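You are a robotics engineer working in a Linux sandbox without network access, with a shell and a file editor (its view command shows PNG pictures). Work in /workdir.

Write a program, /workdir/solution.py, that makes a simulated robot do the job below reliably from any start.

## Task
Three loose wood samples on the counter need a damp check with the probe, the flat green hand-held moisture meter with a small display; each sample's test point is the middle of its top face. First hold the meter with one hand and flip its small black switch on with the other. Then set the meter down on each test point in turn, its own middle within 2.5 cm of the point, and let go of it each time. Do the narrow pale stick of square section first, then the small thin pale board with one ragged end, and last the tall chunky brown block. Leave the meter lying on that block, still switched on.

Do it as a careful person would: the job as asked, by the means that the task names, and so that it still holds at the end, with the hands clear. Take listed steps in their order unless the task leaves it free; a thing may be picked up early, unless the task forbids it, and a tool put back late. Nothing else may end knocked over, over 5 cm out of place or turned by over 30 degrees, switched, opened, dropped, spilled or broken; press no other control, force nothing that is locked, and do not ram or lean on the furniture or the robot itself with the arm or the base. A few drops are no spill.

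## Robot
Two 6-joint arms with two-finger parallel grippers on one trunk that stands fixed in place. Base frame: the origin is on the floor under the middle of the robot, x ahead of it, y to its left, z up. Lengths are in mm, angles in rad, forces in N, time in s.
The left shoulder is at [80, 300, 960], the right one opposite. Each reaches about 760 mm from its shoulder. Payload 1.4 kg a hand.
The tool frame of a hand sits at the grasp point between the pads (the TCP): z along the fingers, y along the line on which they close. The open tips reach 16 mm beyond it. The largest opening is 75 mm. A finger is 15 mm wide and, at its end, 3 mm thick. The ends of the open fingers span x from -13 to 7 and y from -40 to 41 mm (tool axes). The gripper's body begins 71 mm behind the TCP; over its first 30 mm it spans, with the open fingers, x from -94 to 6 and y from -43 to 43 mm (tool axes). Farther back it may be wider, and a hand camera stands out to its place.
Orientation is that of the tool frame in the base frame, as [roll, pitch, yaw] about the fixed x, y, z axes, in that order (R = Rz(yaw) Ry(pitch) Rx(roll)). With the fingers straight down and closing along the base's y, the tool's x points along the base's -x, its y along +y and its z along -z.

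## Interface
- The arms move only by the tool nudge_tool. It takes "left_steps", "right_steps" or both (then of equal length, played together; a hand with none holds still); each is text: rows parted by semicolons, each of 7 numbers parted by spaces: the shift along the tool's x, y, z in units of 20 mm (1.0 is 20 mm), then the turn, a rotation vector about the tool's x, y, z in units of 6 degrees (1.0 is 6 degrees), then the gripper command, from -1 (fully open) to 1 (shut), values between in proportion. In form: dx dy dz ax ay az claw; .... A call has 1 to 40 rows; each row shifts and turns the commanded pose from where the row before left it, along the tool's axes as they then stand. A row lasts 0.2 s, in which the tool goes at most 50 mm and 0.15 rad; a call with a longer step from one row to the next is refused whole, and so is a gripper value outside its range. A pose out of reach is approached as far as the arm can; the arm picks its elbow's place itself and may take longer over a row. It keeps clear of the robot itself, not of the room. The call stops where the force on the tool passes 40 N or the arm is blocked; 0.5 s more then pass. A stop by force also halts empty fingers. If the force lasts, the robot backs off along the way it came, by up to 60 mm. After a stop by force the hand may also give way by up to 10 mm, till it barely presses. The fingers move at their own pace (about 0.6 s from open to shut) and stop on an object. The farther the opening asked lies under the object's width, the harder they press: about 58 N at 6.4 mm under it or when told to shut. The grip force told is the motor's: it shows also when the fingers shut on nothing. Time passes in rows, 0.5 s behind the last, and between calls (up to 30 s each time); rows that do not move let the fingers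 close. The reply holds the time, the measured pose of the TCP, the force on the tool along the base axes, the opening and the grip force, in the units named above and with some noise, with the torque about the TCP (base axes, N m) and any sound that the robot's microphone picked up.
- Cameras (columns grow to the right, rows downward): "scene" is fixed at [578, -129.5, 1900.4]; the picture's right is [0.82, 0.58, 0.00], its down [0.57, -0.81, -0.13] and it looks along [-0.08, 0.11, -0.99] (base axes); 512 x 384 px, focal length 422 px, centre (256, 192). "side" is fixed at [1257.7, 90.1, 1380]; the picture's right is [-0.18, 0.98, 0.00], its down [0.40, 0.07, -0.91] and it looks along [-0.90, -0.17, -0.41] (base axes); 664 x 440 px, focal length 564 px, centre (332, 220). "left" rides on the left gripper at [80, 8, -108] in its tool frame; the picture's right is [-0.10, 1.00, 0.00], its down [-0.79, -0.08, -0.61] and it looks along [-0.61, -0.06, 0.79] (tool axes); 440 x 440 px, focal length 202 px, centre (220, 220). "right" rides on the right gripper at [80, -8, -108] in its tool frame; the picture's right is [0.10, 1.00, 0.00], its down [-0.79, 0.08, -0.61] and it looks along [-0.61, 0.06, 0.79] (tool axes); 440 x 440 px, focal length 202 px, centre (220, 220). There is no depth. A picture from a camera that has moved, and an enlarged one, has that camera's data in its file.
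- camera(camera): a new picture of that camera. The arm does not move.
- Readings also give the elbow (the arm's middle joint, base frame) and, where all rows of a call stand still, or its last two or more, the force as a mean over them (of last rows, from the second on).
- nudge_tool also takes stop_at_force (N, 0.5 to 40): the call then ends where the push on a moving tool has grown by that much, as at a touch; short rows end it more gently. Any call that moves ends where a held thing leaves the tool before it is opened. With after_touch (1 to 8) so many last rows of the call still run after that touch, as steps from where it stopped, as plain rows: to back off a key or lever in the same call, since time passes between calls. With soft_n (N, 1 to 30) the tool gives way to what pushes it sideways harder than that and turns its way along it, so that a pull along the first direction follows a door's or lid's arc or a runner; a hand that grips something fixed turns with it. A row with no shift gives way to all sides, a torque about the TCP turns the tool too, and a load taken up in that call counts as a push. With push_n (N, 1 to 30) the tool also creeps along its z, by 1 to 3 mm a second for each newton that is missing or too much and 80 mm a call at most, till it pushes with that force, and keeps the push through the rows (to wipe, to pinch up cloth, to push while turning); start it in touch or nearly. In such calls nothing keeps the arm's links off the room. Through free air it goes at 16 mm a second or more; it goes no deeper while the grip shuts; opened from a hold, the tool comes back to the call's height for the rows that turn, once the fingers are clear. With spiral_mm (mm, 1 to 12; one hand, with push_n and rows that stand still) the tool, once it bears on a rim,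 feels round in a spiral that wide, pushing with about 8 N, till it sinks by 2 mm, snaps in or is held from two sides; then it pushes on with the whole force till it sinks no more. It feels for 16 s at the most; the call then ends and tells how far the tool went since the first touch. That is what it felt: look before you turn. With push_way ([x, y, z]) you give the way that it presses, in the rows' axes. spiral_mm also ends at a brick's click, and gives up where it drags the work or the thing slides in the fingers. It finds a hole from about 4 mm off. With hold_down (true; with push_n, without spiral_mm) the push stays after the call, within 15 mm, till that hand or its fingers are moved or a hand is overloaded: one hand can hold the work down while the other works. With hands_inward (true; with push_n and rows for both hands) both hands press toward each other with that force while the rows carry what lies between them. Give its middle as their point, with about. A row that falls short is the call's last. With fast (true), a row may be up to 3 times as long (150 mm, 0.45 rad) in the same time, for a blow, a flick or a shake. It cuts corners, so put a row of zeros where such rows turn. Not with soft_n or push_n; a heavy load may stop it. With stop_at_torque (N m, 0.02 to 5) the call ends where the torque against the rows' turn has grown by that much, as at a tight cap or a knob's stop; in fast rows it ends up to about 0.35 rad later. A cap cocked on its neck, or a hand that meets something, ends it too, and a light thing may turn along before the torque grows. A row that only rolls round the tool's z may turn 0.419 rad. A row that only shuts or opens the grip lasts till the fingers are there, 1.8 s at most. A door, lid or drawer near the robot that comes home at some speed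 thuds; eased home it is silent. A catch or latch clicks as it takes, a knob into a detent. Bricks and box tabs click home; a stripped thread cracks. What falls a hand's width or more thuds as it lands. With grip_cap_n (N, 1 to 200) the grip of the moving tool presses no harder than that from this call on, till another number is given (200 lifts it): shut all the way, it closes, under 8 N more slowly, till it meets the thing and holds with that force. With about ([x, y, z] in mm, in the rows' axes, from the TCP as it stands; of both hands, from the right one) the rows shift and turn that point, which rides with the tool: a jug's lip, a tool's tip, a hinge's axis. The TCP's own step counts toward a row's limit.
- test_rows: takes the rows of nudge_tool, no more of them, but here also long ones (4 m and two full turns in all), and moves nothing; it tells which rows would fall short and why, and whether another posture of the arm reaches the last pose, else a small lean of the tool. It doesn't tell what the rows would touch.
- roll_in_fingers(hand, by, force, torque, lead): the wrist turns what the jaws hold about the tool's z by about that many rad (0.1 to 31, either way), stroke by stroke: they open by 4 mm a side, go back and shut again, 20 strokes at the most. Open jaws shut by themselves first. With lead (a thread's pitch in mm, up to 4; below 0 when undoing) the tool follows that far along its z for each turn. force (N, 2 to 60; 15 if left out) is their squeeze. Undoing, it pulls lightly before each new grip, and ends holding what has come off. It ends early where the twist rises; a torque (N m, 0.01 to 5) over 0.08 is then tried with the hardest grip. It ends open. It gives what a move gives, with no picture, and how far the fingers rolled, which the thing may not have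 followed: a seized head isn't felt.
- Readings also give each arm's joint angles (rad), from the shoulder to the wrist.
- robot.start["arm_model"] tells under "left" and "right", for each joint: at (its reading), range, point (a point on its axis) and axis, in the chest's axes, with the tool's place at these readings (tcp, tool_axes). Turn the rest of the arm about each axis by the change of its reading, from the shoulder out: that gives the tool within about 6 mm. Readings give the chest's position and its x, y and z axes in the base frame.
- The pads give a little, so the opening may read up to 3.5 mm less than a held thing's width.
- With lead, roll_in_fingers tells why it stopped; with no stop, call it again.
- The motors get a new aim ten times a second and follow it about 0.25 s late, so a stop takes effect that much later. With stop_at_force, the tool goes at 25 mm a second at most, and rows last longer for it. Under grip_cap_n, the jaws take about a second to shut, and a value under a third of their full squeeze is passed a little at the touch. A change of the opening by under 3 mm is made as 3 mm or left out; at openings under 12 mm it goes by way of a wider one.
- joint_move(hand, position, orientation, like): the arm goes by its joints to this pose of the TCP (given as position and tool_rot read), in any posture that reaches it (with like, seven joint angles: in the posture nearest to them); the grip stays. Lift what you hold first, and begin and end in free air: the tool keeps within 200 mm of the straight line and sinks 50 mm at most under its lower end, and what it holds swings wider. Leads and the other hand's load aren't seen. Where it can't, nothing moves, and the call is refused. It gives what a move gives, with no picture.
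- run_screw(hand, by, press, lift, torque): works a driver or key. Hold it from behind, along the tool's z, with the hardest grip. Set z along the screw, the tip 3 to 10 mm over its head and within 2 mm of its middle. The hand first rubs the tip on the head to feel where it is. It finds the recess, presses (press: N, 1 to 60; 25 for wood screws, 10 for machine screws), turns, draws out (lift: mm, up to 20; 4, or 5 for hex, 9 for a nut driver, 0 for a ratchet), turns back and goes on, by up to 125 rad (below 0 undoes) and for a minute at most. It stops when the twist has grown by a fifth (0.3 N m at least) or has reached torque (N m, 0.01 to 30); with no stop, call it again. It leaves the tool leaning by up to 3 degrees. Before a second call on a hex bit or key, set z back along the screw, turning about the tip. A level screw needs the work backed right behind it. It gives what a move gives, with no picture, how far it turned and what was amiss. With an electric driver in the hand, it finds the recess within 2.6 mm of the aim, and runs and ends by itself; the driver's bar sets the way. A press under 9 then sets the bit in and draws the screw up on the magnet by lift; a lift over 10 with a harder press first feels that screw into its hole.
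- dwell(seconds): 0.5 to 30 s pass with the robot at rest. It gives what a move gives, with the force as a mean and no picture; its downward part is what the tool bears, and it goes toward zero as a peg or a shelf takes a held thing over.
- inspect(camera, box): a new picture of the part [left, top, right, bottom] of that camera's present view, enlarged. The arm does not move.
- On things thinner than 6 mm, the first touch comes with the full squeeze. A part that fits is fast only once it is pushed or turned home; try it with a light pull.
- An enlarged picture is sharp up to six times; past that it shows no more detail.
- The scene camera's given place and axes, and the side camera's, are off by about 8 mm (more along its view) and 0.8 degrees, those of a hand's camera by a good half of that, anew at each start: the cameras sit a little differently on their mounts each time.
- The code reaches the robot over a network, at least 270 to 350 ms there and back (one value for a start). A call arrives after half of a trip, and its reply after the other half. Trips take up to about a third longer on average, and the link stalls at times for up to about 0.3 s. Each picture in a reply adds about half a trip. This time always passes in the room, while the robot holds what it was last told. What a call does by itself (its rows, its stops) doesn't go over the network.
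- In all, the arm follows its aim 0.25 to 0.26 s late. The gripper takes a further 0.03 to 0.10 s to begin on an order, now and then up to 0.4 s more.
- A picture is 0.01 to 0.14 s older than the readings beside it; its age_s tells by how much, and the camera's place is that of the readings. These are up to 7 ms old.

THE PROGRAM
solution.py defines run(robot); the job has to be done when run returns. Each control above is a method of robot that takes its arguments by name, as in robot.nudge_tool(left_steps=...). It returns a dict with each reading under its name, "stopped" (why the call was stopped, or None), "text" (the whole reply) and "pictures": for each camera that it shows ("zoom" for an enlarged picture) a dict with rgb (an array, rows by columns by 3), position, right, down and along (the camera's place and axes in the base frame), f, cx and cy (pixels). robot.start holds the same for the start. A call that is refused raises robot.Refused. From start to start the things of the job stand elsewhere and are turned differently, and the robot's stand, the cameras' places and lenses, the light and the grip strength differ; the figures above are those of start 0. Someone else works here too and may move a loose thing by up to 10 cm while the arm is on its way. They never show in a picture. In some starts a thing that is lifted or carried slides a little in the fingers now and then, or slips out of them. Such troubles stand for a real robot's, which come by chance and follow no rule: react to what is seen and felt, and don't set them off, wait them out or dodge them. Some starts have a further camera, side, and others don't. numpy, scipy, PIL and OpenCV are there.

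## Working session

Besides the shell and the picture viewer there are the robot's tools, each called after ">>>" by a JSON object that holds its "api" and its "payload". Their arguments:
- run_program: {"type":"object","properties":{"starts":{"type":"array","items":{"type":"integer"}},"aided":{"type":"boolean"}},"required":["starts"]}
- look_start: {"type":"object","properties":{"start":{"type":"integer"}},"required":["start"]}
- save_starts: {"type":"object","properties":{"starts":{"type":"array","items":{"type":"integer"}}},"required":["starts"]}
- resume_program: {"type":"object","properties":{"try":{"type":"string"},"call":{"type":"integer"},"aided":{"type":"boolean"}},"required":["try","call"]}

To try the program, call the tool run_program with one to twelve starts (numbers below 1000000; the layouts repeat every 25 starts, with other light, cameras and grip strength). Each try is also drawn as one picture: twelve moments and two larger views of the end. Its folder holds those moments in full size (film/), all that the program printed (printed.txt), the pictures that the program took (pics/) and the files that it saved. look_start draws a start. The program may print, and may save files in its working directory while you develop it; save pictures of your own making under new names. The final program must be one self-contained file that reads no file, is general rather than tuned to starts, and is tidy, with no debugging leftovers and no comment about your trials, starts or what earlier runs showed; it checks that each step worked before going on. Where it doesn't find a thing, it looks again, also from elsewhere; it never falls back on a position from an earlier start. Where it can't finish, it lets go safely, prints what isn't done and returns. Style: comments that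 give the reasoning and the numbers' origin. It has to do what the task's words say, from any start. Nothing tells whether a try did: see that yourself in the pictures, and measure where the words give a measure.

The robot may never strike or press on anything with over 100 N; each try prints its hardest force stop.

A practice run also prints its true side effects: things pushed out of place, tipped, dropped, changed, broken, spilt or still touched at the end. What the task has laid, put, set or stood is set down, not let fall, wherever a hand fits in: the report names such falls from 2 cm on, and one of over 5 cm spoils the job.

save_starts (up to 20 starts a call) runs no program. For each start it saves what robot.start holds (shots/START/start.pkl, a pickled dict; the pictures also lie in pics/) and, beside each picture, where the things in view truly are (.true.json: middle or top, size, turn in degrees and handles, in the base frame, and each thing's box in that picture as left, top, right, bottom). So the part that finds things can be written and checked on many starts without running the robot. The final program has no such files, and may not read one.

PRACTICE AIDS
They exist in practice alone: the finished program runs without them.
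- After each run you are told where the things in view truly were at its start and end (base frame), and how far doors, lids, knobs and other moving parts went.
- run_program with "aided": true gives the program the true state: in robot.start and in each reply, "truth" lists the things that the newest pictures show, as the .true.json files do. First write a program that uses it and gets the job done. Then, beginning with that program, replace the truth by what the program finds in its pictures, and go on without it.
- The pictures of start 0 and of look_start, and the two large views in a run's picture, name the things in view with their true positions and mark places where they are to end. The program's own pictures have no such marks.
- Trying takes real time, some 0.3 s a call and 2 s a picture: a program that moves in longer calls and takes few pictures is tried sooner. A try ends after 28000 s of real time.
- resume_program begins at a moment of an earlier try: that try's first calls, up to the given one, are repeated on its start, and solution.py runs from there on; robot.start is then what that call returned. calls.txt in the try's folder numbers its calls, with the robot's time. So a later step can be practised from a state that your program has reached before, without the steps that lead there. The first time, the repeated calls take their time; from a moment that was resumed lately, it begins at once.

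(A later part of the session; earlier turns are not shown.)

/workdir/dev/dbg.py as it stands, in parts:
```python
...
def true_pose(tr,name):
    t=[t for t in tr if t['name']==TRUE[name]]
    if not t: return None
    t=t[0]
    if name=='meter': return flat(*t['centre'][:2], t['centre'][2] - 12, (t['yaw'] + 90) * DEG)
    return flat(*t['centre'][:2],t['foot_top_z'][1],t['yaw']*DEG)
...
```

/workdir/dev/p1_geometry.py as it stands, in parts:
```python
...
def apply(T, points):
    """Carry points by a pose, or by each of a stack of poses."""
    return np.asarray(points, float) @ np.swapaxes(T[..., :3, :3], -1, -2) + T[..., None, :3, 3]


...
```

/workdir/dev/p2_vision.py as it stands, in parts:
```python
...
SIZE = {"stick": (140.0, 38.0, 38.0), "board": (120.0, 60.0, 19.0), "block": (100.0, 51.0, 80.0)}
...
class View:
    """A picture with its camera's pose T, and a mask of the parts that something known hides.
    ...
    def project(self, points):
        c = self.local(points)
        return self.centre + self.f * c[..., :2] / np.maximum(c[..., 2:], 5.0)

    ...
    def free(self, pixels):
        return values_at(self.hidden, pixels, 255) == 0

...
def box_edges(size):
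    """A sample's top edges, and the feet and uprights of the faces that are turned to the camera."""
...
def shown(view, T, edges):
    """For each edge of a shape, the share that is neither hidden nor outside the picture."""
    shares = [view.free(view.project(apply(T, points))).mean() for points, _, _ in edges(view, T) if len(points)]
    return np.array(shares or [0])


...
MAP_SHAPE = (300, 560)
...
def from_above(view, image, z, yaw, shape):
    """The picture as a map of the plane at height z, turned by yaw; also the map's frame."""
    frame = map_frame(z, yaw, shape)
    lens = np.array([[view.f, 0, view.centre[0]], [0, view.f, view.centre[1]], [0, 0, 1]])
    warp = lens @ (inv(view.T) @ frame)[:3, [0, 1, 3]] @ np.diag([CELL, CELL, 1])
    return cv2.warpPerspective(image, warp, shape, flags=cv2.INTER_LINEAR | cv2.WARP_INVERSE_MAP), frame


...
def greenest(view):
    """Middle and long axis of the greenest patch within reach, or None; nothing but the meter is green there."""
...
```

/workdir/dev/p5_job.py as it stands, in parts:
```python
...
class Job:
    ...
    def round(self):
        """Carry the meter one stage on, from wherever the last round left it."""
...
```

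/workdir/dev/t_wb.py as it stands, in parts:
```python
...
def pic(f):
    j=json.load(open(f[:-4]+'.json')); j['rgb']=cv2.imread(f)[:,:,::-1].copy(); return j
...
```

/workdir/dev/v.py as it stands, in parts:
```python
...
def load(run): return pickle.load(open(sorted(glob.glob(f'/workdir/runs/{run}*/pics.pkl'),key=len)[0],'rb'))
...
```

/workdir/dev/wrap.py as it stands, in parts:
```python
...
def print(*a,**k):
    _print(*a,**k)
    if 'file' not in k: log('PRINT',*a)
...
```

```bash
cd /workdir/dev; cat wrap.py; cat t_plan.py; cat lib.py; cat rep.sh; cat t_wb.py | head -30; ls ../runs | tail -30
```

```text
# ================================================================ development wrapper (not in the final file)
import traceback, os
LOG=open('log.txt','w'); PICS=[]; TR={}; NOW=[0]
def log(*a): print(f'{NOW[0]:6.1f}',*a,file=LOG,flush=True)
_print=print
_call=Link.call
def call(self,control,**k):
    r=_call(self,control,**k); NOW[0]=r.get('time_s',NOW[0])
    for t in r.get('truth') or []: TR[t['name']]=t
    snd={a:b for a,b in r.items() if 'sound' in a or 'heard' in a or 'reach' in a}
    if snd or r.get('stopped'): log('   !!',snd,r.get('stopped'))
    return r
Link.call=call
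_drive=drive
MOVES=[]
def drive(aims):
    try: return _drive(aims)
    finally:
        for h in aims:
            r=h.link.reading; MOVES.append(dict(t=NOW[0],hand=h.name,aim=h.aim,read=h.read(),F=r[h.name+'_ft_force'],M=r[h.name+'_moment'],n=len(aims[h]),went=h.went))
            if VERBOSE: log('     ',h.name[0],len(aims[h]),'at',h.tool[:3,3].round(1),'lag',(h.aim-h.read())[:3,3].round(1),'F',r[h.name+'_ft_force'],'w',h.width)
_look=Link.look
def look(self,camera,T=None,points=None,margin=0):
    v=_look(self,camera,T,points,margin); v.n=len(PICS); v.cam=camera
    PICS.append(dict(cam=camera,jpg=cv2.imencode('.png',v.rgb)[1],f=v.f,centre=v.centre,T=v.T.copy(),truth=dict(TR),t=NOW[0],fits=[]))
    if 'meter switch' in TR and VERBOSE: log('      pic',v.n,camera,'switch',TR['meter switch'].get('now'))
    return v
Link.look=look
_locate=locate
def locate(view,guess,edges,span,doubt,**k):
    T,a=_locate(view,guess,edges,span,doubt,**k); kind='meter' if 'side_edges' in edges.__qualname__ else {meter_edges:'meter',finger_edges:'tips'}.get(edges,'box')
    if kind=='box': kind=[n for n in SIZE for c in edges.__closure__ if np.shape(c.cell_contents)==(3,) and np.allclose(c.cell_contents+1,SIZE[n])][0]
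    PICS[view.n]['fits'].append(dict(kind=kind,guess=guess,T=T,agree=a,span=span,doubt=doubt,viewT=view.T.copy(),hidden=cv2.imencode('.png',view.hidden)[1]))
    import sys
    f=sys._getframe(1); extra=''
    if f.f_code.co_name=='from_the_side': f=sys._getframe(2)
    if f.f_code.co_name=='press': extra=f"FORCE {f.f_locals['peak']} pt {apply(inv(T)@f.f_locals['other'].tool,[PUSH_POINT])[0].round(1)} sw {TR.get('meter switch',{}).get('now')}"
    log(f'   fit {view.n} {view.cam} {kind} {a:.2f}',six(inv(guess)@T),extra)
    return T,a
def traced(cls,name,after=None):
    f=getattr(cls,name)
    def g(self,*a,**k):
        log(name,*[x.name if isinstance(x,Hand) else (six(x) if np.ndim(x)==2 else x) for x in a])
        r=f(self,*a,**k)
        if after: after(self,*a)
        return r
    setattr(cls,name,g)
def rel():
    tr=list(TR.values()); M=true_pose(tr,'meter')
    if M is None: return ''
    n=min((n for n in SIZE if true_pose(tr,n) is not None),key=lambda n:np.linalg.norm((true_pose(tr,n)-M)[:2,3])); d=(inv(M)@true_pose(tr,n))[:3,3]
    return f"{n} at {d.round(0)} tilt {TR['moisture meter']['tilt']} sw {TR.get('meter switch',{}).get('now')}"
def surveyed(j):
    tr=list(TR.values()); c=j.counter
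    if tr: log('  err',*[f'{n} {(T-true_pose(tr,n))[:3,3].round(0)}' for n,T in {**c.samples,'meter':c.meter}.items() if true_pose(tr,n) is not None])
    log('  under',c.under,'slope',six(c.meter)[3:5],'lit',c.lit,'|',rel())
    if c.under: SUM.append(c.under+' '+(rel() or str((inv(c.meter)@c.samples[c.under])[:2,3].round(0))))
SUM=[]
traced(Job,'survey',surveyed)
traced(Job,'fetch',lambda j: log('  held',j.holder.name,six(inv(j.holder.held)),'skew',six(j.holder.skew)[3:],'shift',j.holder.shift.round(1),'w',j.holder.width))
for n in ('flip','deliver','sight_sample','look_out','press','put_aside'): traced(Job,n)
traced(Job,'touch_down',lambda j,h,pl,low: log('  down',(h.tool[2,3]-low-13).round(1),six(h.tool@h.held)))
_sd=shows_digits
def shows_digits(view,T):
    v=_sd(view,T); log('   ink',view.n,view.cam,v,round(float(lever_lean(view,T)),2),TR.get('meter switch',{}).get('now')); return v
traced(Job,'release',None)
_rel=Job.release
def release(self,hand): log('  letgo',six(hand.tool@hand.held),rel()); _rel(self,hand)
Job.release=release
_fs=Counter.fit_sample
def fs(self,eye,name,guess):
    r=_fs(self,eye,name,guess); tr=list(TR.values()); P=true_pose(tr,name) if tr else None
    log('     sample',name,'agree %.2f shown %.2f'%r[1:],'' if P is None else 'off %.0f'%np.linalg.norm((P-guess)[:2,3])); return r
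Counter.fit_sample=fs
_pick=Route.pick
def rp(self,hand,failed):
    c,g=_pick(self,hand,failed); log('   route',hand.name,round(c,1),GRIP_X[g],round(GRIP_TILT[g]/DEG)); return c,g
Route.pick=rp
_dest=Route.destination
def rd(self,hand,direct):
    r=_dest(self,hand,direct)
    if self.step in SIZE:
        g=inv(hand.held)[None]; c=handling_cost(self.counter,hand,self.rests,self.step,g)[:,0]; k=np.argmin(c+self.from_rest)
        s=handling_cost(self.counter,hand,self.spots,None,g)[:,0]+self.from_spot
        log('   dest',r[1],'direct %.1f+%.1f'%(c[k],self.from_rest[k]),'slack',hand.slack(self.rests@g).max().round(),hand.slack(shifted(self.rests@g,(0,0,HOVER))).max().round(),'stop %.1f'%s.min(initial=1e9))
    return r
Route.destination=rd
ROUNDS=12
def print(*a,**k):
    _print(*a,**k)
    if 'file' not in k: log('PRINT',*a)
_run=run
def run(robot):
    try: _run(robot)
    except Exception: log(traceback.format_exc()); _print(traceback.format_exc()[-400:])
    finally: pickle.dump(PICS,open('pics.pkl','wb')); pickle.dump(MOVES,open('moves.pkl','wb')); _print('; '.join(SUM))
from lib import *
from kin import truth
class FakeLink:
    def __init__(s,d): s.reading=d; s.lenses=d['pictures']
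for s in range(25):
    d,T=truth(s); tr=list(T.values()); link=FakeLink(d); C=Counter(); hands=[Hand(link,h) for h in HANDS]
    C.samples={n:true_pose(tr,n) for n in SIZE}; C.meter=true_pose(tr,'meter')
    v=View(d['pictures']['scene'])
    w=v.on_plane(v.project(greenest(v)[:3,3]+(0,0,22)),922)-apply(C.meter,[(-7,0,22)])[0]; v.T=shifted(v.T,-w)
    C.map_free_room(v); out=[]; steps=['switch','stick','board','block']; hand=None
    for it in range(10):
        if not steps: break
        R=Route(C,hands,steps)
        (c,g),hand=min(((R.pick(h,[]),h) for h in hands),key=lambda o:o[0][0])
        P=C.meter@GRIPS[g]; txt=f'{hand.name[0]}({GRIP_X[g]},{GRIP_TILT[g]/DEG:.0f})s{hand.slack(P):.0f}'+(f' ={c:.1f}' if it==0 else '')
        hand.held=inv(GRIPS[g]); hand.read=lambda P=C.meter@GRIPS[g]: P
        if steps[0]=='switch' and fit_to_flip(hand): steps.pop(0); txt+=' flip'; R=Route(C,hands,steps)
        try: rest,sup=R.destination(hand,True)
        except Trouble: out.append(txt+' STUCK'); break
        C.meter,C.under=rest,sup
        txt+=f'>{(sup or "-")[:2]} s{hand.slack(rest@GRIPS[g]):.0f}'
        if sup: steps.pop(0)
        out.append(txt)
    print(s,' | '.join(out))
import glob as _g, os as _o
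_d=_o.path.dirname(_o.path.abspath(__file__))
for _f in sorted(_g.glob(_d+'/p[0-9]_*.py'))+[_d+'/dbg.py']: exec(compile(open(_f).read(),_f,'exec'))
#!/bin/bash
# brief report of a batch: rep.sh 013
for d in /workdir/runs/$1_start*; do L=$d/log.txt
echo "== $(basename $d) fetches $(grep -c ' fetch' $L) press $(grep -c ' press' $L) F $(grep FORCE $L | tail -1 | sed 's/.*FORCE//; s/  */ /g') minfit $(grep -E 'fit [0-9]+ (left|right) (stick|board|block)' $L | awk '{printf "%s ",$6}' | cut -c1-40)"
grep -E "slope \[.*[1-9].*\] lit|Error|lit None" $L | cut -c1-130 | head -3
done
from lib import *
import json
def pic(f):
    j=json.load(open(f[:-4]+'.json')); j['rgb']=cv2.imread(f)[:,:,::-1].copy(); return j
if __name__=='__main__':
  rows=[]
  for d in sorted(glob.glob('/workdir/runs/0[12][04589]_start*')):
    fs=sorted(glob.glob(d+'/pics/*_scene.png'))[1:]
    if not fs: continue
    pk=[]
    for f in fs[:12]:
        v=View(pic(f)); g,_=from_above(v,np.maximum(v.green,0),945,0,MAP_SHAPE); pk.append(cv2.GaussianBlur(g,(0,0),10).max())
    tone=from_above(v,v.tone,900,0,(140,400))[0].reshape(-1,3); c=np.median(tone[tone[:,0]-tone[:,2]>.15],0)
    rows.append((c[0]-c[1],c[1]-c[2],np.exp(c[1])-20,np.median(pk),min(pk),d[-12:]))
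  for r in sorted(rows): print('r-g %.3f g-b %.3f g %.0f peak %.3f min %.3f %s'%r)
018_start18
018_start19
018_start20
018_start21
018_start22
018_start23
018_start24
019_start18
019_start19
019_start25
019_start26
019_start29
019_start32
019_start36
019_start38
019_start41
019_start47
020_start100
020_start101
020_start102
020_start103
020_start104
020_start105
020_start106
020_start107
020_start108
020_start109
021_start101
021_start104
021_start107
```

```bash
cd /workdir/dev; cat > t_g2.py <<'E'
from t_wb import *
rows=[]
for d in sorted(glob.glob('/workdir/runs/0[12][014589]_start*')):
    fs=sorted(glob.glob(d+'/pics/*_scene.png'))[1:]
    if not fs: continue
    pk=[];sec=[]
    for f in fs[:14]:
        v=View(pic(f)); g,_=from_above(v,np.maximum(v.green,0),945,0,MAP_SHAPE); b=cv2.GaussianBlur(g,(0,0),10); _,p,_,(c,r)=cv2.minMaxLoc(b); pk.append(p)
        cv2.circle(b,(c,r),60,0,-1); sec.append(b.max())
    rows.append((min(pk),np.median(pk),max(sec),d[-12:]))
for r in sorted(rows)[:12]: print('min %.3f med %.3f second %.3f %s'%r)
print('max second', sorted([(round(float(r[2]),3),r[3]) for r in rows])[-5:])
v=View(pic('/workdir/runs/020_start108/pics/258_scene.png')); print(greenest(v))
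E
python3 t_g2.py; cat dbg.py; cat mock.py | head -120
```

```text
min 0.015 med 0.089 second 0.018 /015_start14
min 0.018 med 0.101 second 0.020 021_start104
min 0.021 med 0.085 second 0.007 s/014_start5
min 0.021 med 0.095 second 0.031 s/015_start5
min 0.026 med 0.112 second 0.022 /018_start22
min 0.031 med 0.103 second 0.031 /018_start18
min 0.031 med 0.099 second 0.031 /019_start18
min 0.032 med 0.097 second 0.031 /018_start19
min 0.032 med 0.094 second 0.049 /015_start17
min 0.036 med 0.112 second 0.041 s/014_start4
min 0.073 med 0.106 second 0.020 020_start104
min 0.079 med 0.101 second 0.050 /018_start17
max second [(0.045, 's/014_start7'), (0.046, '/019_start29'), (0.048, '/019_start32'), (0.049, '/015_start17'), (0.05, '/018_start17')]
[[ -1.  -0.   0. 424.]
 [  0.  -1.   0.   0.]
 [  0.   0.   1. 923.]
 [  0.   0.   0.   1.]]
import pickle, glob, time
def draw(view, T, edges, k=2, text=''):
    im = cv2.resize(view.rgb[:, :, ::-1].copy(), None, fx=k, fy=k, interpolation=cv2.INTER_CUBIC)
    m=cv2.resize(view.hidden, im.shape[1::-1]) > 0; im[m, 0] = np.maximum(im[m,0],110)
    for points, normals, _ in edges(view, T):
        for u in view.project(apply(T, points)):
            if abs(u).max()<5000: cv2.circle(im, tuple(int(round((x + .5) * k - .5)) for x in u), 1, (0, 0, 255), -1)
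    cv2.putText(im,text,(4,16),0,.55,(255,0,255),2)
    return im
def tile(ims,cols,w,name='t.png',h=None):
    ims=[cv2.resize(i,(w,h or int(w*ims[0].shape[0]/ims[0].shape[1])),interpolation=cv2.INTER_AREA) for i in ims]
    while len(ims)%cols: ims.append(0*ims[0])
    cv2.imwrite(name,np.vstack([np.hstack(ims[i:i+cols]) for i in range(0,len(ims),cols)]))
TRUE={'stick':'pale offcut','board':'rough trim block','block':'oak block','meter':'moisture meter'}
def true_pose(tr,name):
    t=[t for t in tr if t['name']==TRUE[name]]
    if not t: return None
    t=t[0]
    if name=='meter': return flat(*t['centre'][:2], t['centre'][2] - 12, (t['yaw'] + 90) * DEG)
    return flat(*t['centre'][:2],t['foot_top_z'][1],t['yaw']*DEG)
def six(D): return np.r_[D[:3,3],rotvec(D)/DEG].round(1)
np.set_printoptions(suppress=True,linewidth=200,precision=2)
def scatter(x,y,text='',n=260):
    im=np.full((n,n,3),255,np.uint8); x=np.asarray(x,float); y=np.asarray(y,float); sx=abs(x).max()*1.1+1e-9; sy=abs(y).max()*1.1+1e-9
    cv2.line(im,(0,n//2),(n,n//2),(200,200,200)); cv2.line(im,(n//2,0),(n//2,n),(200,200,200)); cv2.rectangle(im,(0,0),(n-1,n-1),(0,0,0))
    for a,b in zip(x,y): cv2.circle(im,(int(n/2*(1+a/sx)),int(n/2*(1-b/sy))),2,(200,0,0),-1)
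    cv2.putText(im,f'{text} x{sx:.3g} y{sy:.3g}',(4,14),0,.45,(0,0,200),1); return im
# offline smoke test: ideal arm, oracle perception with injected faults
import sys, traceback, json, lib
from lib import *
class Refused(Exception): pass
class W:
    Refused=Refused
    def __init__(s,n,seed,p):
        s.rng=np.random.default_rng(seed); s.p=p
        s.start=pickle.load(open(f'/workdir/shots/{n}/start.pkl','rb'))
        tr=json.load(open(glob.glob(f'/workdir/shots/{n}/pics/*scene.true.json')[0])); tr=tr if isinstance(tr,list) else tr['things']
        s.c=Counter(); s.c.samples={k:true_pose(tr,k) for k in SIZE}; s.M=true_pose(tr,'meter'); s.on=False; s.held=None; s.events=[]; s.calls=0; s.presses=0
        s.T={}; s.cmd={}; s.w={h:75 for h in HANDS}
        for h in HANDS:
            T=pose(s.start[h+'_position']); T[:3,:3]=Rotation.from_euler('xyz',s.start[h+'_tool_rot']).as_matrix(); s.T[h]=T; s.cmd[h]=T
    def ch(s,k): return s.rng.random()<k*s.p
    def reply(s,**k):
        r=dict(stopped=None,pictures={}); r.update(k)
        for h in HANDS:
            r[h+'_position']=s.T[h][:3,3]; r[h+'_tool_rot']=Rotation.from_matrix(s.T[h][:3,:3]).as_euler('xyz'); r[h+'_gripper_width']=s.w[h]
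        return r
    def dwell(s,seconds): return s.reply()
    def camera(s,camera): return s.reply(pictures={camera:s.start['pictures'][camera]})
    def inspect(s,camera,box): return s.reply(pictures={'zoom':s.start['pictures'][camera]})
    def drop(s,spread):
        s.M=s.c.resting(s.M@flat(*s.rng.normal(0,spread,2),0,s.rng.normal(0,spread/100))); s.held=None
    def nudge_tool(s,**k):
        s.calls+=1; extra={}
        if s.ch(.002): raise Refused('x')
        for key,txt in k.items():
            if not key.endswith('_steps'): continue
            h=key[:-6]; rows=[list(map(float,r.split())) for r in txt.split(';')]; assert len(rows)<=40
            for r in rows:
                assert np.linalg.norm(r[:3])<=2.5 and np.linalg.norm(r[3:6])*6*DEG<=.15 and abs(r[6])<=1, r
                s.cmd[h]=s.cmd[h]@pose(np.array(r[:3])*20,np.array(r[3:6])*6*DEG); T=s.cmd[h]
                if slack(h,T)<-3: extra[h+' hand out of reach']=1; s.events.append('reach'); s.cmd[h]=s.T[h]; break
                q=joints_for(h,T)[0]; T=tool_at(h,np.clip(joints_for(h,s.T[h])[0],q-LAG,q+LAG))
                if s.held and s.held[0]==h:
                    M=T@s.held[1]; P=apply(M,UNDERSIDE); g=np.full(len(P),900.)
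                    for n,top in s.c.samples.items(): g[np.all(abs(apply(inv(top),P)[:,:2])<np.array(SIZE[n][:2])/2,1)]=top[2,3]
                    up=max((g-P[:,2]).max(),0); T=shifted(T,(0,0,up)); s.M=T@s.held[1]
                s.T[h]=T
                w=75*(1-r[6])/2
                if s.held and s.held[0]==h:
                    if w>55:
                        z=s.M[2,3]; s.drop(0); s.w[h]=w
                        n=min(SIZE,key=lambda n:np.linalg.norm((s.c.samples[n]-s.M)[:2,3])); d=np.linalg.norm((s.c.samples[n]-s.M)[:2,3])
                        s.events.append(f"{n if d<25 else 'counter'}"+(f'(fell {z-s.M[2,3]:.0f})' if z-s.M[2,3]>8 else ''))
                elif w<50 and s.w[h]>55 and np.all(abs(apply(inv(s.M),[T[:3,3]])[0]-(0,0,15))<(65,12,15)): s.held=(h,inv(T)@s.M); s.w[h]=51
                else: s.w[h]=w
            if s.held and s.held[0]==h and s.ch(.01):
                s.drop(25); s.w[h]=0; s.events.append('SLIP'); return s.reply(stopped='the held thing left the tool')
        if len([x for x in k if x.endswith('_steps')])==2 and s.held and not s.on and s.rng.random()<.25: s.on=True; extra['heard']='click'; s.events.append('on')
        if s.ch(.004):
            n=s.rng.choice(list(SIZE)); T=shifted(s.c.samples[n],(*s.rng.uniform(-60,60,2),0))
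            if box_gap(apply(s.M,METER_POINTS)*(1,1,0)+(0,0,900),T,SIZE[n]).min()>20 and box_gap(apply(s.M,UNDERSIDE),s.c.samples[n],SIZE[n]).min()>5 and s.c.gaps(apply(T,box_corners(SIZE[n])),n)>30: s.c.samples[n]=T; s.events.append('moved '+n)
        if s.ch(.002): s.cmd=dict(s.T); return s.reply(stopped='force')
        return s.reply(**extra)
def mlocate(view,guess,edges,span,doubt,**k):
    if edges is lib.finger_edges: return guess,(.3 if w.ch(.3) else .9)
    if (edges is lib.meter_edges or 'side_edges' in edges.__qualname__): T=w.M
    else: T=w.c.samples[[n for n in SIZE for c in edges.__closure__ if np.shape(c.cell_contents)==(3,) and np.allclose(c.cell_contents+1,SIZE[n])][0]]
    if w.ch(.02) or np.linalg.norm((T-guess)[:2,3])>span+15 or ((edges is lib.meter_edges or 'side_edges' in edges.__qualname__) and T[:3,0]@guess[:3,0]<0): return guess,.25
    return T,.85
lib.locate=mlocate
lib.greenest=lambda v: None if w.ch(.1) else flat(*w.M[:3,3],yaw_of(w.M)+np.pi*(w.rng.random()<.5))
lib.box_candidates=lambda v,n: [] if w.ch(.1) else [w.c.samples[n]]
lib.shows_digits=lambda v,T: w.on and not w.ch(.2)
lib.lever_lean=lambda v,T: w.on-.5
lib.shown=lambda *a: np.array([1.])
_map=Counter.map_free_room
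def mfr(c,whole):
    if not hasattr(w,'maps'): _map(c,whole); w.maps=c.from_edge,c.from_clutter
    c.from_edge,c.from_clutter=w.maps
Counter.map_free_room=mfr
lib.print=lambda *a: w.events.append('['+' '.join(map(str,a)).replace('Setback: ','')[:int(sys.argv[4]) if len(sys.argv)>4 else 18]+']')
for n in range(int(sys.argv[1]),int(sys.argv[2])):
    w=W(n%25,n,float(sys.argv[3])); t=time.time()
    try: lib.run(w)
    except Exception: print(traceback.format_exc()[-700:])
    print(n,w.calls,f'{time.time()-t:.0f}s',' '.join(w.events),flush=True)
if len(sys.argv)>5: print(six(w.M), {k:six(v) for k,v in w.c.samples.items()}, w.held)
```

```bash
cd /workdir/dev; OMP_NUM_THREADS=1 python3 t_plan.py > plan_before.txt; cat plan_before.txt; grep -E "held|dest|route" ../runs/021_start101/log.txt | head -40
```

```text
0 l(-25,40)s49 =17.9>- s120 | l(20,30)s51 flip>- s51 | l(-42,45)s114>st s46 | l(-25,50)s51>bo s31 | r(-25,50)s44>bl s75
1 l(20,30)s43 =36.3 flip>- s49 | l(-42,55)s94>st s36 | l(-42,55)s36>bo s36 | r(-10,45)s45>bl s49
2 l(20,40)s54 =2.4 flip>st s97 | l(-10,40)s107>bo s53 | r(5,40)s52>bl s57
3 l(20,45)s37 =5.4>- s112 | l(5,25)s55 flip>st s51 | l(-25,40)s109>bo s77 | r(-25,40)s51>bl s54
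4 l(-25,45)s36 =11.0>- s122 | l(20,35)s39 flip>st s63 | l(-25,50)s116>bo s42 | r(-10,40)s49>bl s54
5 l(20,30)s50 =2.3 flip>- s61 | l(5,40)s115>st s64 | l(5,40)s64>bo s51 | r(5,35)s54>bl s65
6 l(20,25)s73 =1.7 flip>st s61 | l(20,30)s75>bo s72 | r(-10,40)s56>bl s56
7 l(20,25)s76 =5.0 flip>- s63 | l(20,40)s102>st s48 | l(20,45)s55>bo s68 | r(-10,45)s48>bl s106
8 l(5,30)s49 =1.2 flip>st s52 | l(5,30)s52>bo s75 | r(5,45)s59>bl s53
9 l(5,40)s63 =4.4>- s117 | l(20,25)s49 flip>st s56 | l(5,25)s57>- s52 | r(-10,40)s59>bo s52 | r(5,45)s59>bl s54
10 l(20,25)s55 =2.7 flip>st s44 | l(20,30)s54>bo s51 | r(5,25)s62>bl s56
11 r(-10,45)s46 =8.0>- s45 | l(5,30)s42 flip>st s69 | l(-25,50)s109>bo s46 | r(-10,40)s66>bl s56
12 l(5,30)s45 =1.0 flip>st s68 | l(5,35)s81>bo s60 | r(20,30)s56>bl s60
13 l(-25,45)s47 =34.8>- s110 | l(5,35)s40 flip>- s40 | l(-42,50)s127>st s23 | l(-42,55)s43>bo s43 | r(-10,50)s48>bl s89
14 l(5,30)s44 =17.4 flip>- s74 | l(-10,40)s106>st s51 | l(-25,50)s107>bo s34 | r(-25,50)s39>bl s81
15 l(5,30)s39 =1.7 flip>st s85 | l(5,45)s89>bo s45 | r(20,30)s51>bl s53
16 l(-10,40)s49 =13.2>- s116 | l(5,25)s60 flip>st s51 | l(-25,50)s96>bo s39 | l(-25,50)s39>bl s68
17 l(5,30)s39 =1.5 flip>st s76 | l(5,40)s102>bo s55 | r(5,40)s53>bl s91
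18 l(20,25)s74 =2.1 flip>- s74 | l(5,35)s104>st s54 | l(5,35)s54>bo s71 | r(-10,40)s79>bl s51
19 l(20,40)s47 =2.8 flip>st s84 | l(-10,40)s102>bo s53 | r(-10,40)s72>bl s53
20 l(20,35)s43 =4.8 flip>- s69 | l(-10,40)s113>st s51 | l(-10,45)s71>bo s51 | r(5,40)s49>bl s80
21 l(20,35)s45 =3.1 flip>st s37 | l(-10,45)s106>bo s51 | r(20,40)s58>bl s74
22 l(-10,40)s57 =15.3>- s117 | l(20,30)s51 flip>- s51 | l(-10,40)s117>st s53 | l(-10,40)s53>- s44 | r(-42,45)s49>bo s42 | r(-25,50)s47>bl s47
23 l(20,30)s39 =3.2 flip>- s77 | l(-10,40)s115>st s55 | l(-10,40)s55>bo s50 | r(5,40)s47>bl s89
24 l(20,25)s51 =0.0 flip>st s70 | l(5,30)s85>bo s58 | r(5,35)s56>bl s61
  15.2    route left 37.6 5 30
  15.2    route right 241.6 -42 65
  15.2    route left 37.6 5 30
  27.0    route left 22.7 20 30
  50.7   held left [ 21.2   0.   41.9   0.  148.8   0. ] skew [-1.6  1.5  4.2] shift [ 3.7  5.9 -2.6] w 50.2
  88.6    !! {} stopped in row 3 (left hand): the held thing left the tool; the commanded pose is now the measured one
  88.6 PRINT Setback: the arm was stopped: stopped in row 3 (left hand): the held thing left the tool; the commanded pose is now the measured one
 116.6    route left 24.3 20 30
 116.6    route right inf 20 10
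 116.6    route left 24.3 20 30
 126.6    route left 20.8 20 30
 150.9   held left [ 21.4   0.   39.6   0.  148.8   0. ] skew [-1.4  2.5  4. ] shift [ 4.   3.7 -3. ] w 50.4
 218.6    dest None direct inf+1000.0 slack -133.0 -147.0 stop 22.7
 254.6    route left 19.8 -42 50
 254.6    route right inf 20 10
 254.6    route left 19.8 -42 50
 263.7    route left 21.2 -42 50
 284.1   held left [-34.6   0.   16.9   0.  129.7   0. ] skew [-1.2  1.6  4. ] shift [ 0.2  5.3 -2.7] w 49.6
 284.1    dest None direct inf+1000.0 slack 14.0 1.0 stop 41.4
 317.4    route left 18.4 -42 50
 317.4    route right inf 20 10
 317.4    route left 18.4 -42 50
 326.7    route left 21.5 -42 50
 347.1   held left [-40.8   0.   17.5   0.  129.9   0. ] skew [-0.7  0.6  4.6] shift [-0.6  4.5 -2.1] w 49.8
 347.1    dest None direct inf+1000.0 slack 14.0 -0.0 stop 41.6
 379.1    route left 32.9 -42 55
 379.1    route right inf 20 10
 379.1    route left 32.9 -42 55
 388.3    route left 21.4 -42 50
 411.8   held left [-29.7   0.   21.1   0.  128.    0. ] skew [-0.5  2.2  4.6] shift [ 0.2  4.6 -4.3] w 49.4
 411.8    dest None direct inf+1000.0 slack 16.0 2.0 stop 41.2
 441.3    route left 16.8 -42 50
 441.3    route right inf 20 10
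 441.3    route left 16.8 -42 50
 450.6    route left 21.6 -42 50
 466.8   held left [-30.6   0.   15.1   0.  130.5   0. ] skew [-0.4  2.1  4.6] shift [-0.7  3.6 -3.3] w 49.8
 466.8    dest None direct inf+1000.0 slack 9.0 -5.0 stop 41.2
 500.5    route left 18.4 -42 50
 500.5    route right inf 20 10
 500.5    route left 18.4 -42 50
```

```bash
cd /workdir/dev; cat v.py; cat > t_seen.py <<'E'
from lib import *
import sys
rows=[]
for d in sorted(glob.glob('/workdir/runs/01[4589]_start*')+glob.glob('/workdir/runs/021_start*')):
    try: P=pickle.load(open(d+'/pics.pkl','rb'))
    except Exception: continue
    for n,p in enumerate(P):
        if p['cam']!='scene': continue
        for f in p['fits']:
            if f['kind'] not in SIZE: continue
            tr=list(p['truth'].values()); Tt=true_pose(tr,f['kind']) if tr else None
            if Tt is None: continue
            T=f['viewT']; v=View(dict(rgb=cv2.imdecode(p['jpg'],1),f=p['f'],cx=p['centre'][0]+.5,cy=p['centre'][1]+.5),T); v.hidden=cv2.imdecode(f['hidden'],0)
            e=box_edges(SIZE[f['kind']]); g=f['guess']
            pts=np.vstack([a for a,_,_ in e(v,g)]); w=v.free(v.project(apply(g,pts))).mean()
            rows.append((d[-12:],n,f['kind'],f['agree'],shown(v,g,e).mean(),w,norm((Tt-g)[:2,3])))
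pickle.dump(rows,open('seen.pkl','wb')); print(len(rows))
E
time python3 t_seen.py
```

```text
import sys
from lib import *
def load(run): return pickle.load(open(sorted(glob.glob(f'/workdir/runs/{run}*/pics.pkl'),key=len)[0],'rb'))
def view_of(p,fit=None):
    rgb=cv2.imdecode(p['jpg'],1)
    v=View(dict(rgb=rgb,f=p['f'],cx=p['centre'][0]+.5,cy=p['centre'][1]+.5),p['T'] if fit is None else fit['viewT'])
    if fit is not None: v.hidden=cv2.imdecode(fit['hidden'],0)
    return v
def edges_of(kind): return {'meter':meter_edges,'tips':finger_edges}.get(kind) or box_edges(SIZE[kind])
def show(run,ids,cols=4,w=400,fits=True,name='t.png'):
    P=load(run); ims=[]
    for i in ids:
        p=P[i]; sw=p['truth'].get('meter switch',{}).get('now','')
        if p['fits'] and fits:
            f=max(p['fits'],key=lambda f:f['agree']); ims.append(draw(view_of(p,f),f['T'],edges_of(f['kind']),1,f"{i} {p['cam']} {f['kind']} {f['agree']:.2f} {sw}"))
        else: ims.append(draw(view_of(p),np.eye(4),lambda v,T:[],1,f"{i} {p['cam']} {sw}"))
    tile(ims,cols,w,name,w)
if __name__=='__main__':
    ids=[]
    for a in sys.argv[2].split(','):
        if '-' in a: ids+=list(range(int(a.split('-')[0]),int(a.split('-')[1])+1))
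        else: ids.append(int(a))
    show(sys.argv[1],ids,int(sys.argv[3]) if len(sys.argv)>3 else 4,int(sys.argv[4]) if len(sys.argv)>4 else 400,len(sys.argv)<=5)
3327
real	0m37.275s
user	0m35.106s
sys	0m1.875s
```

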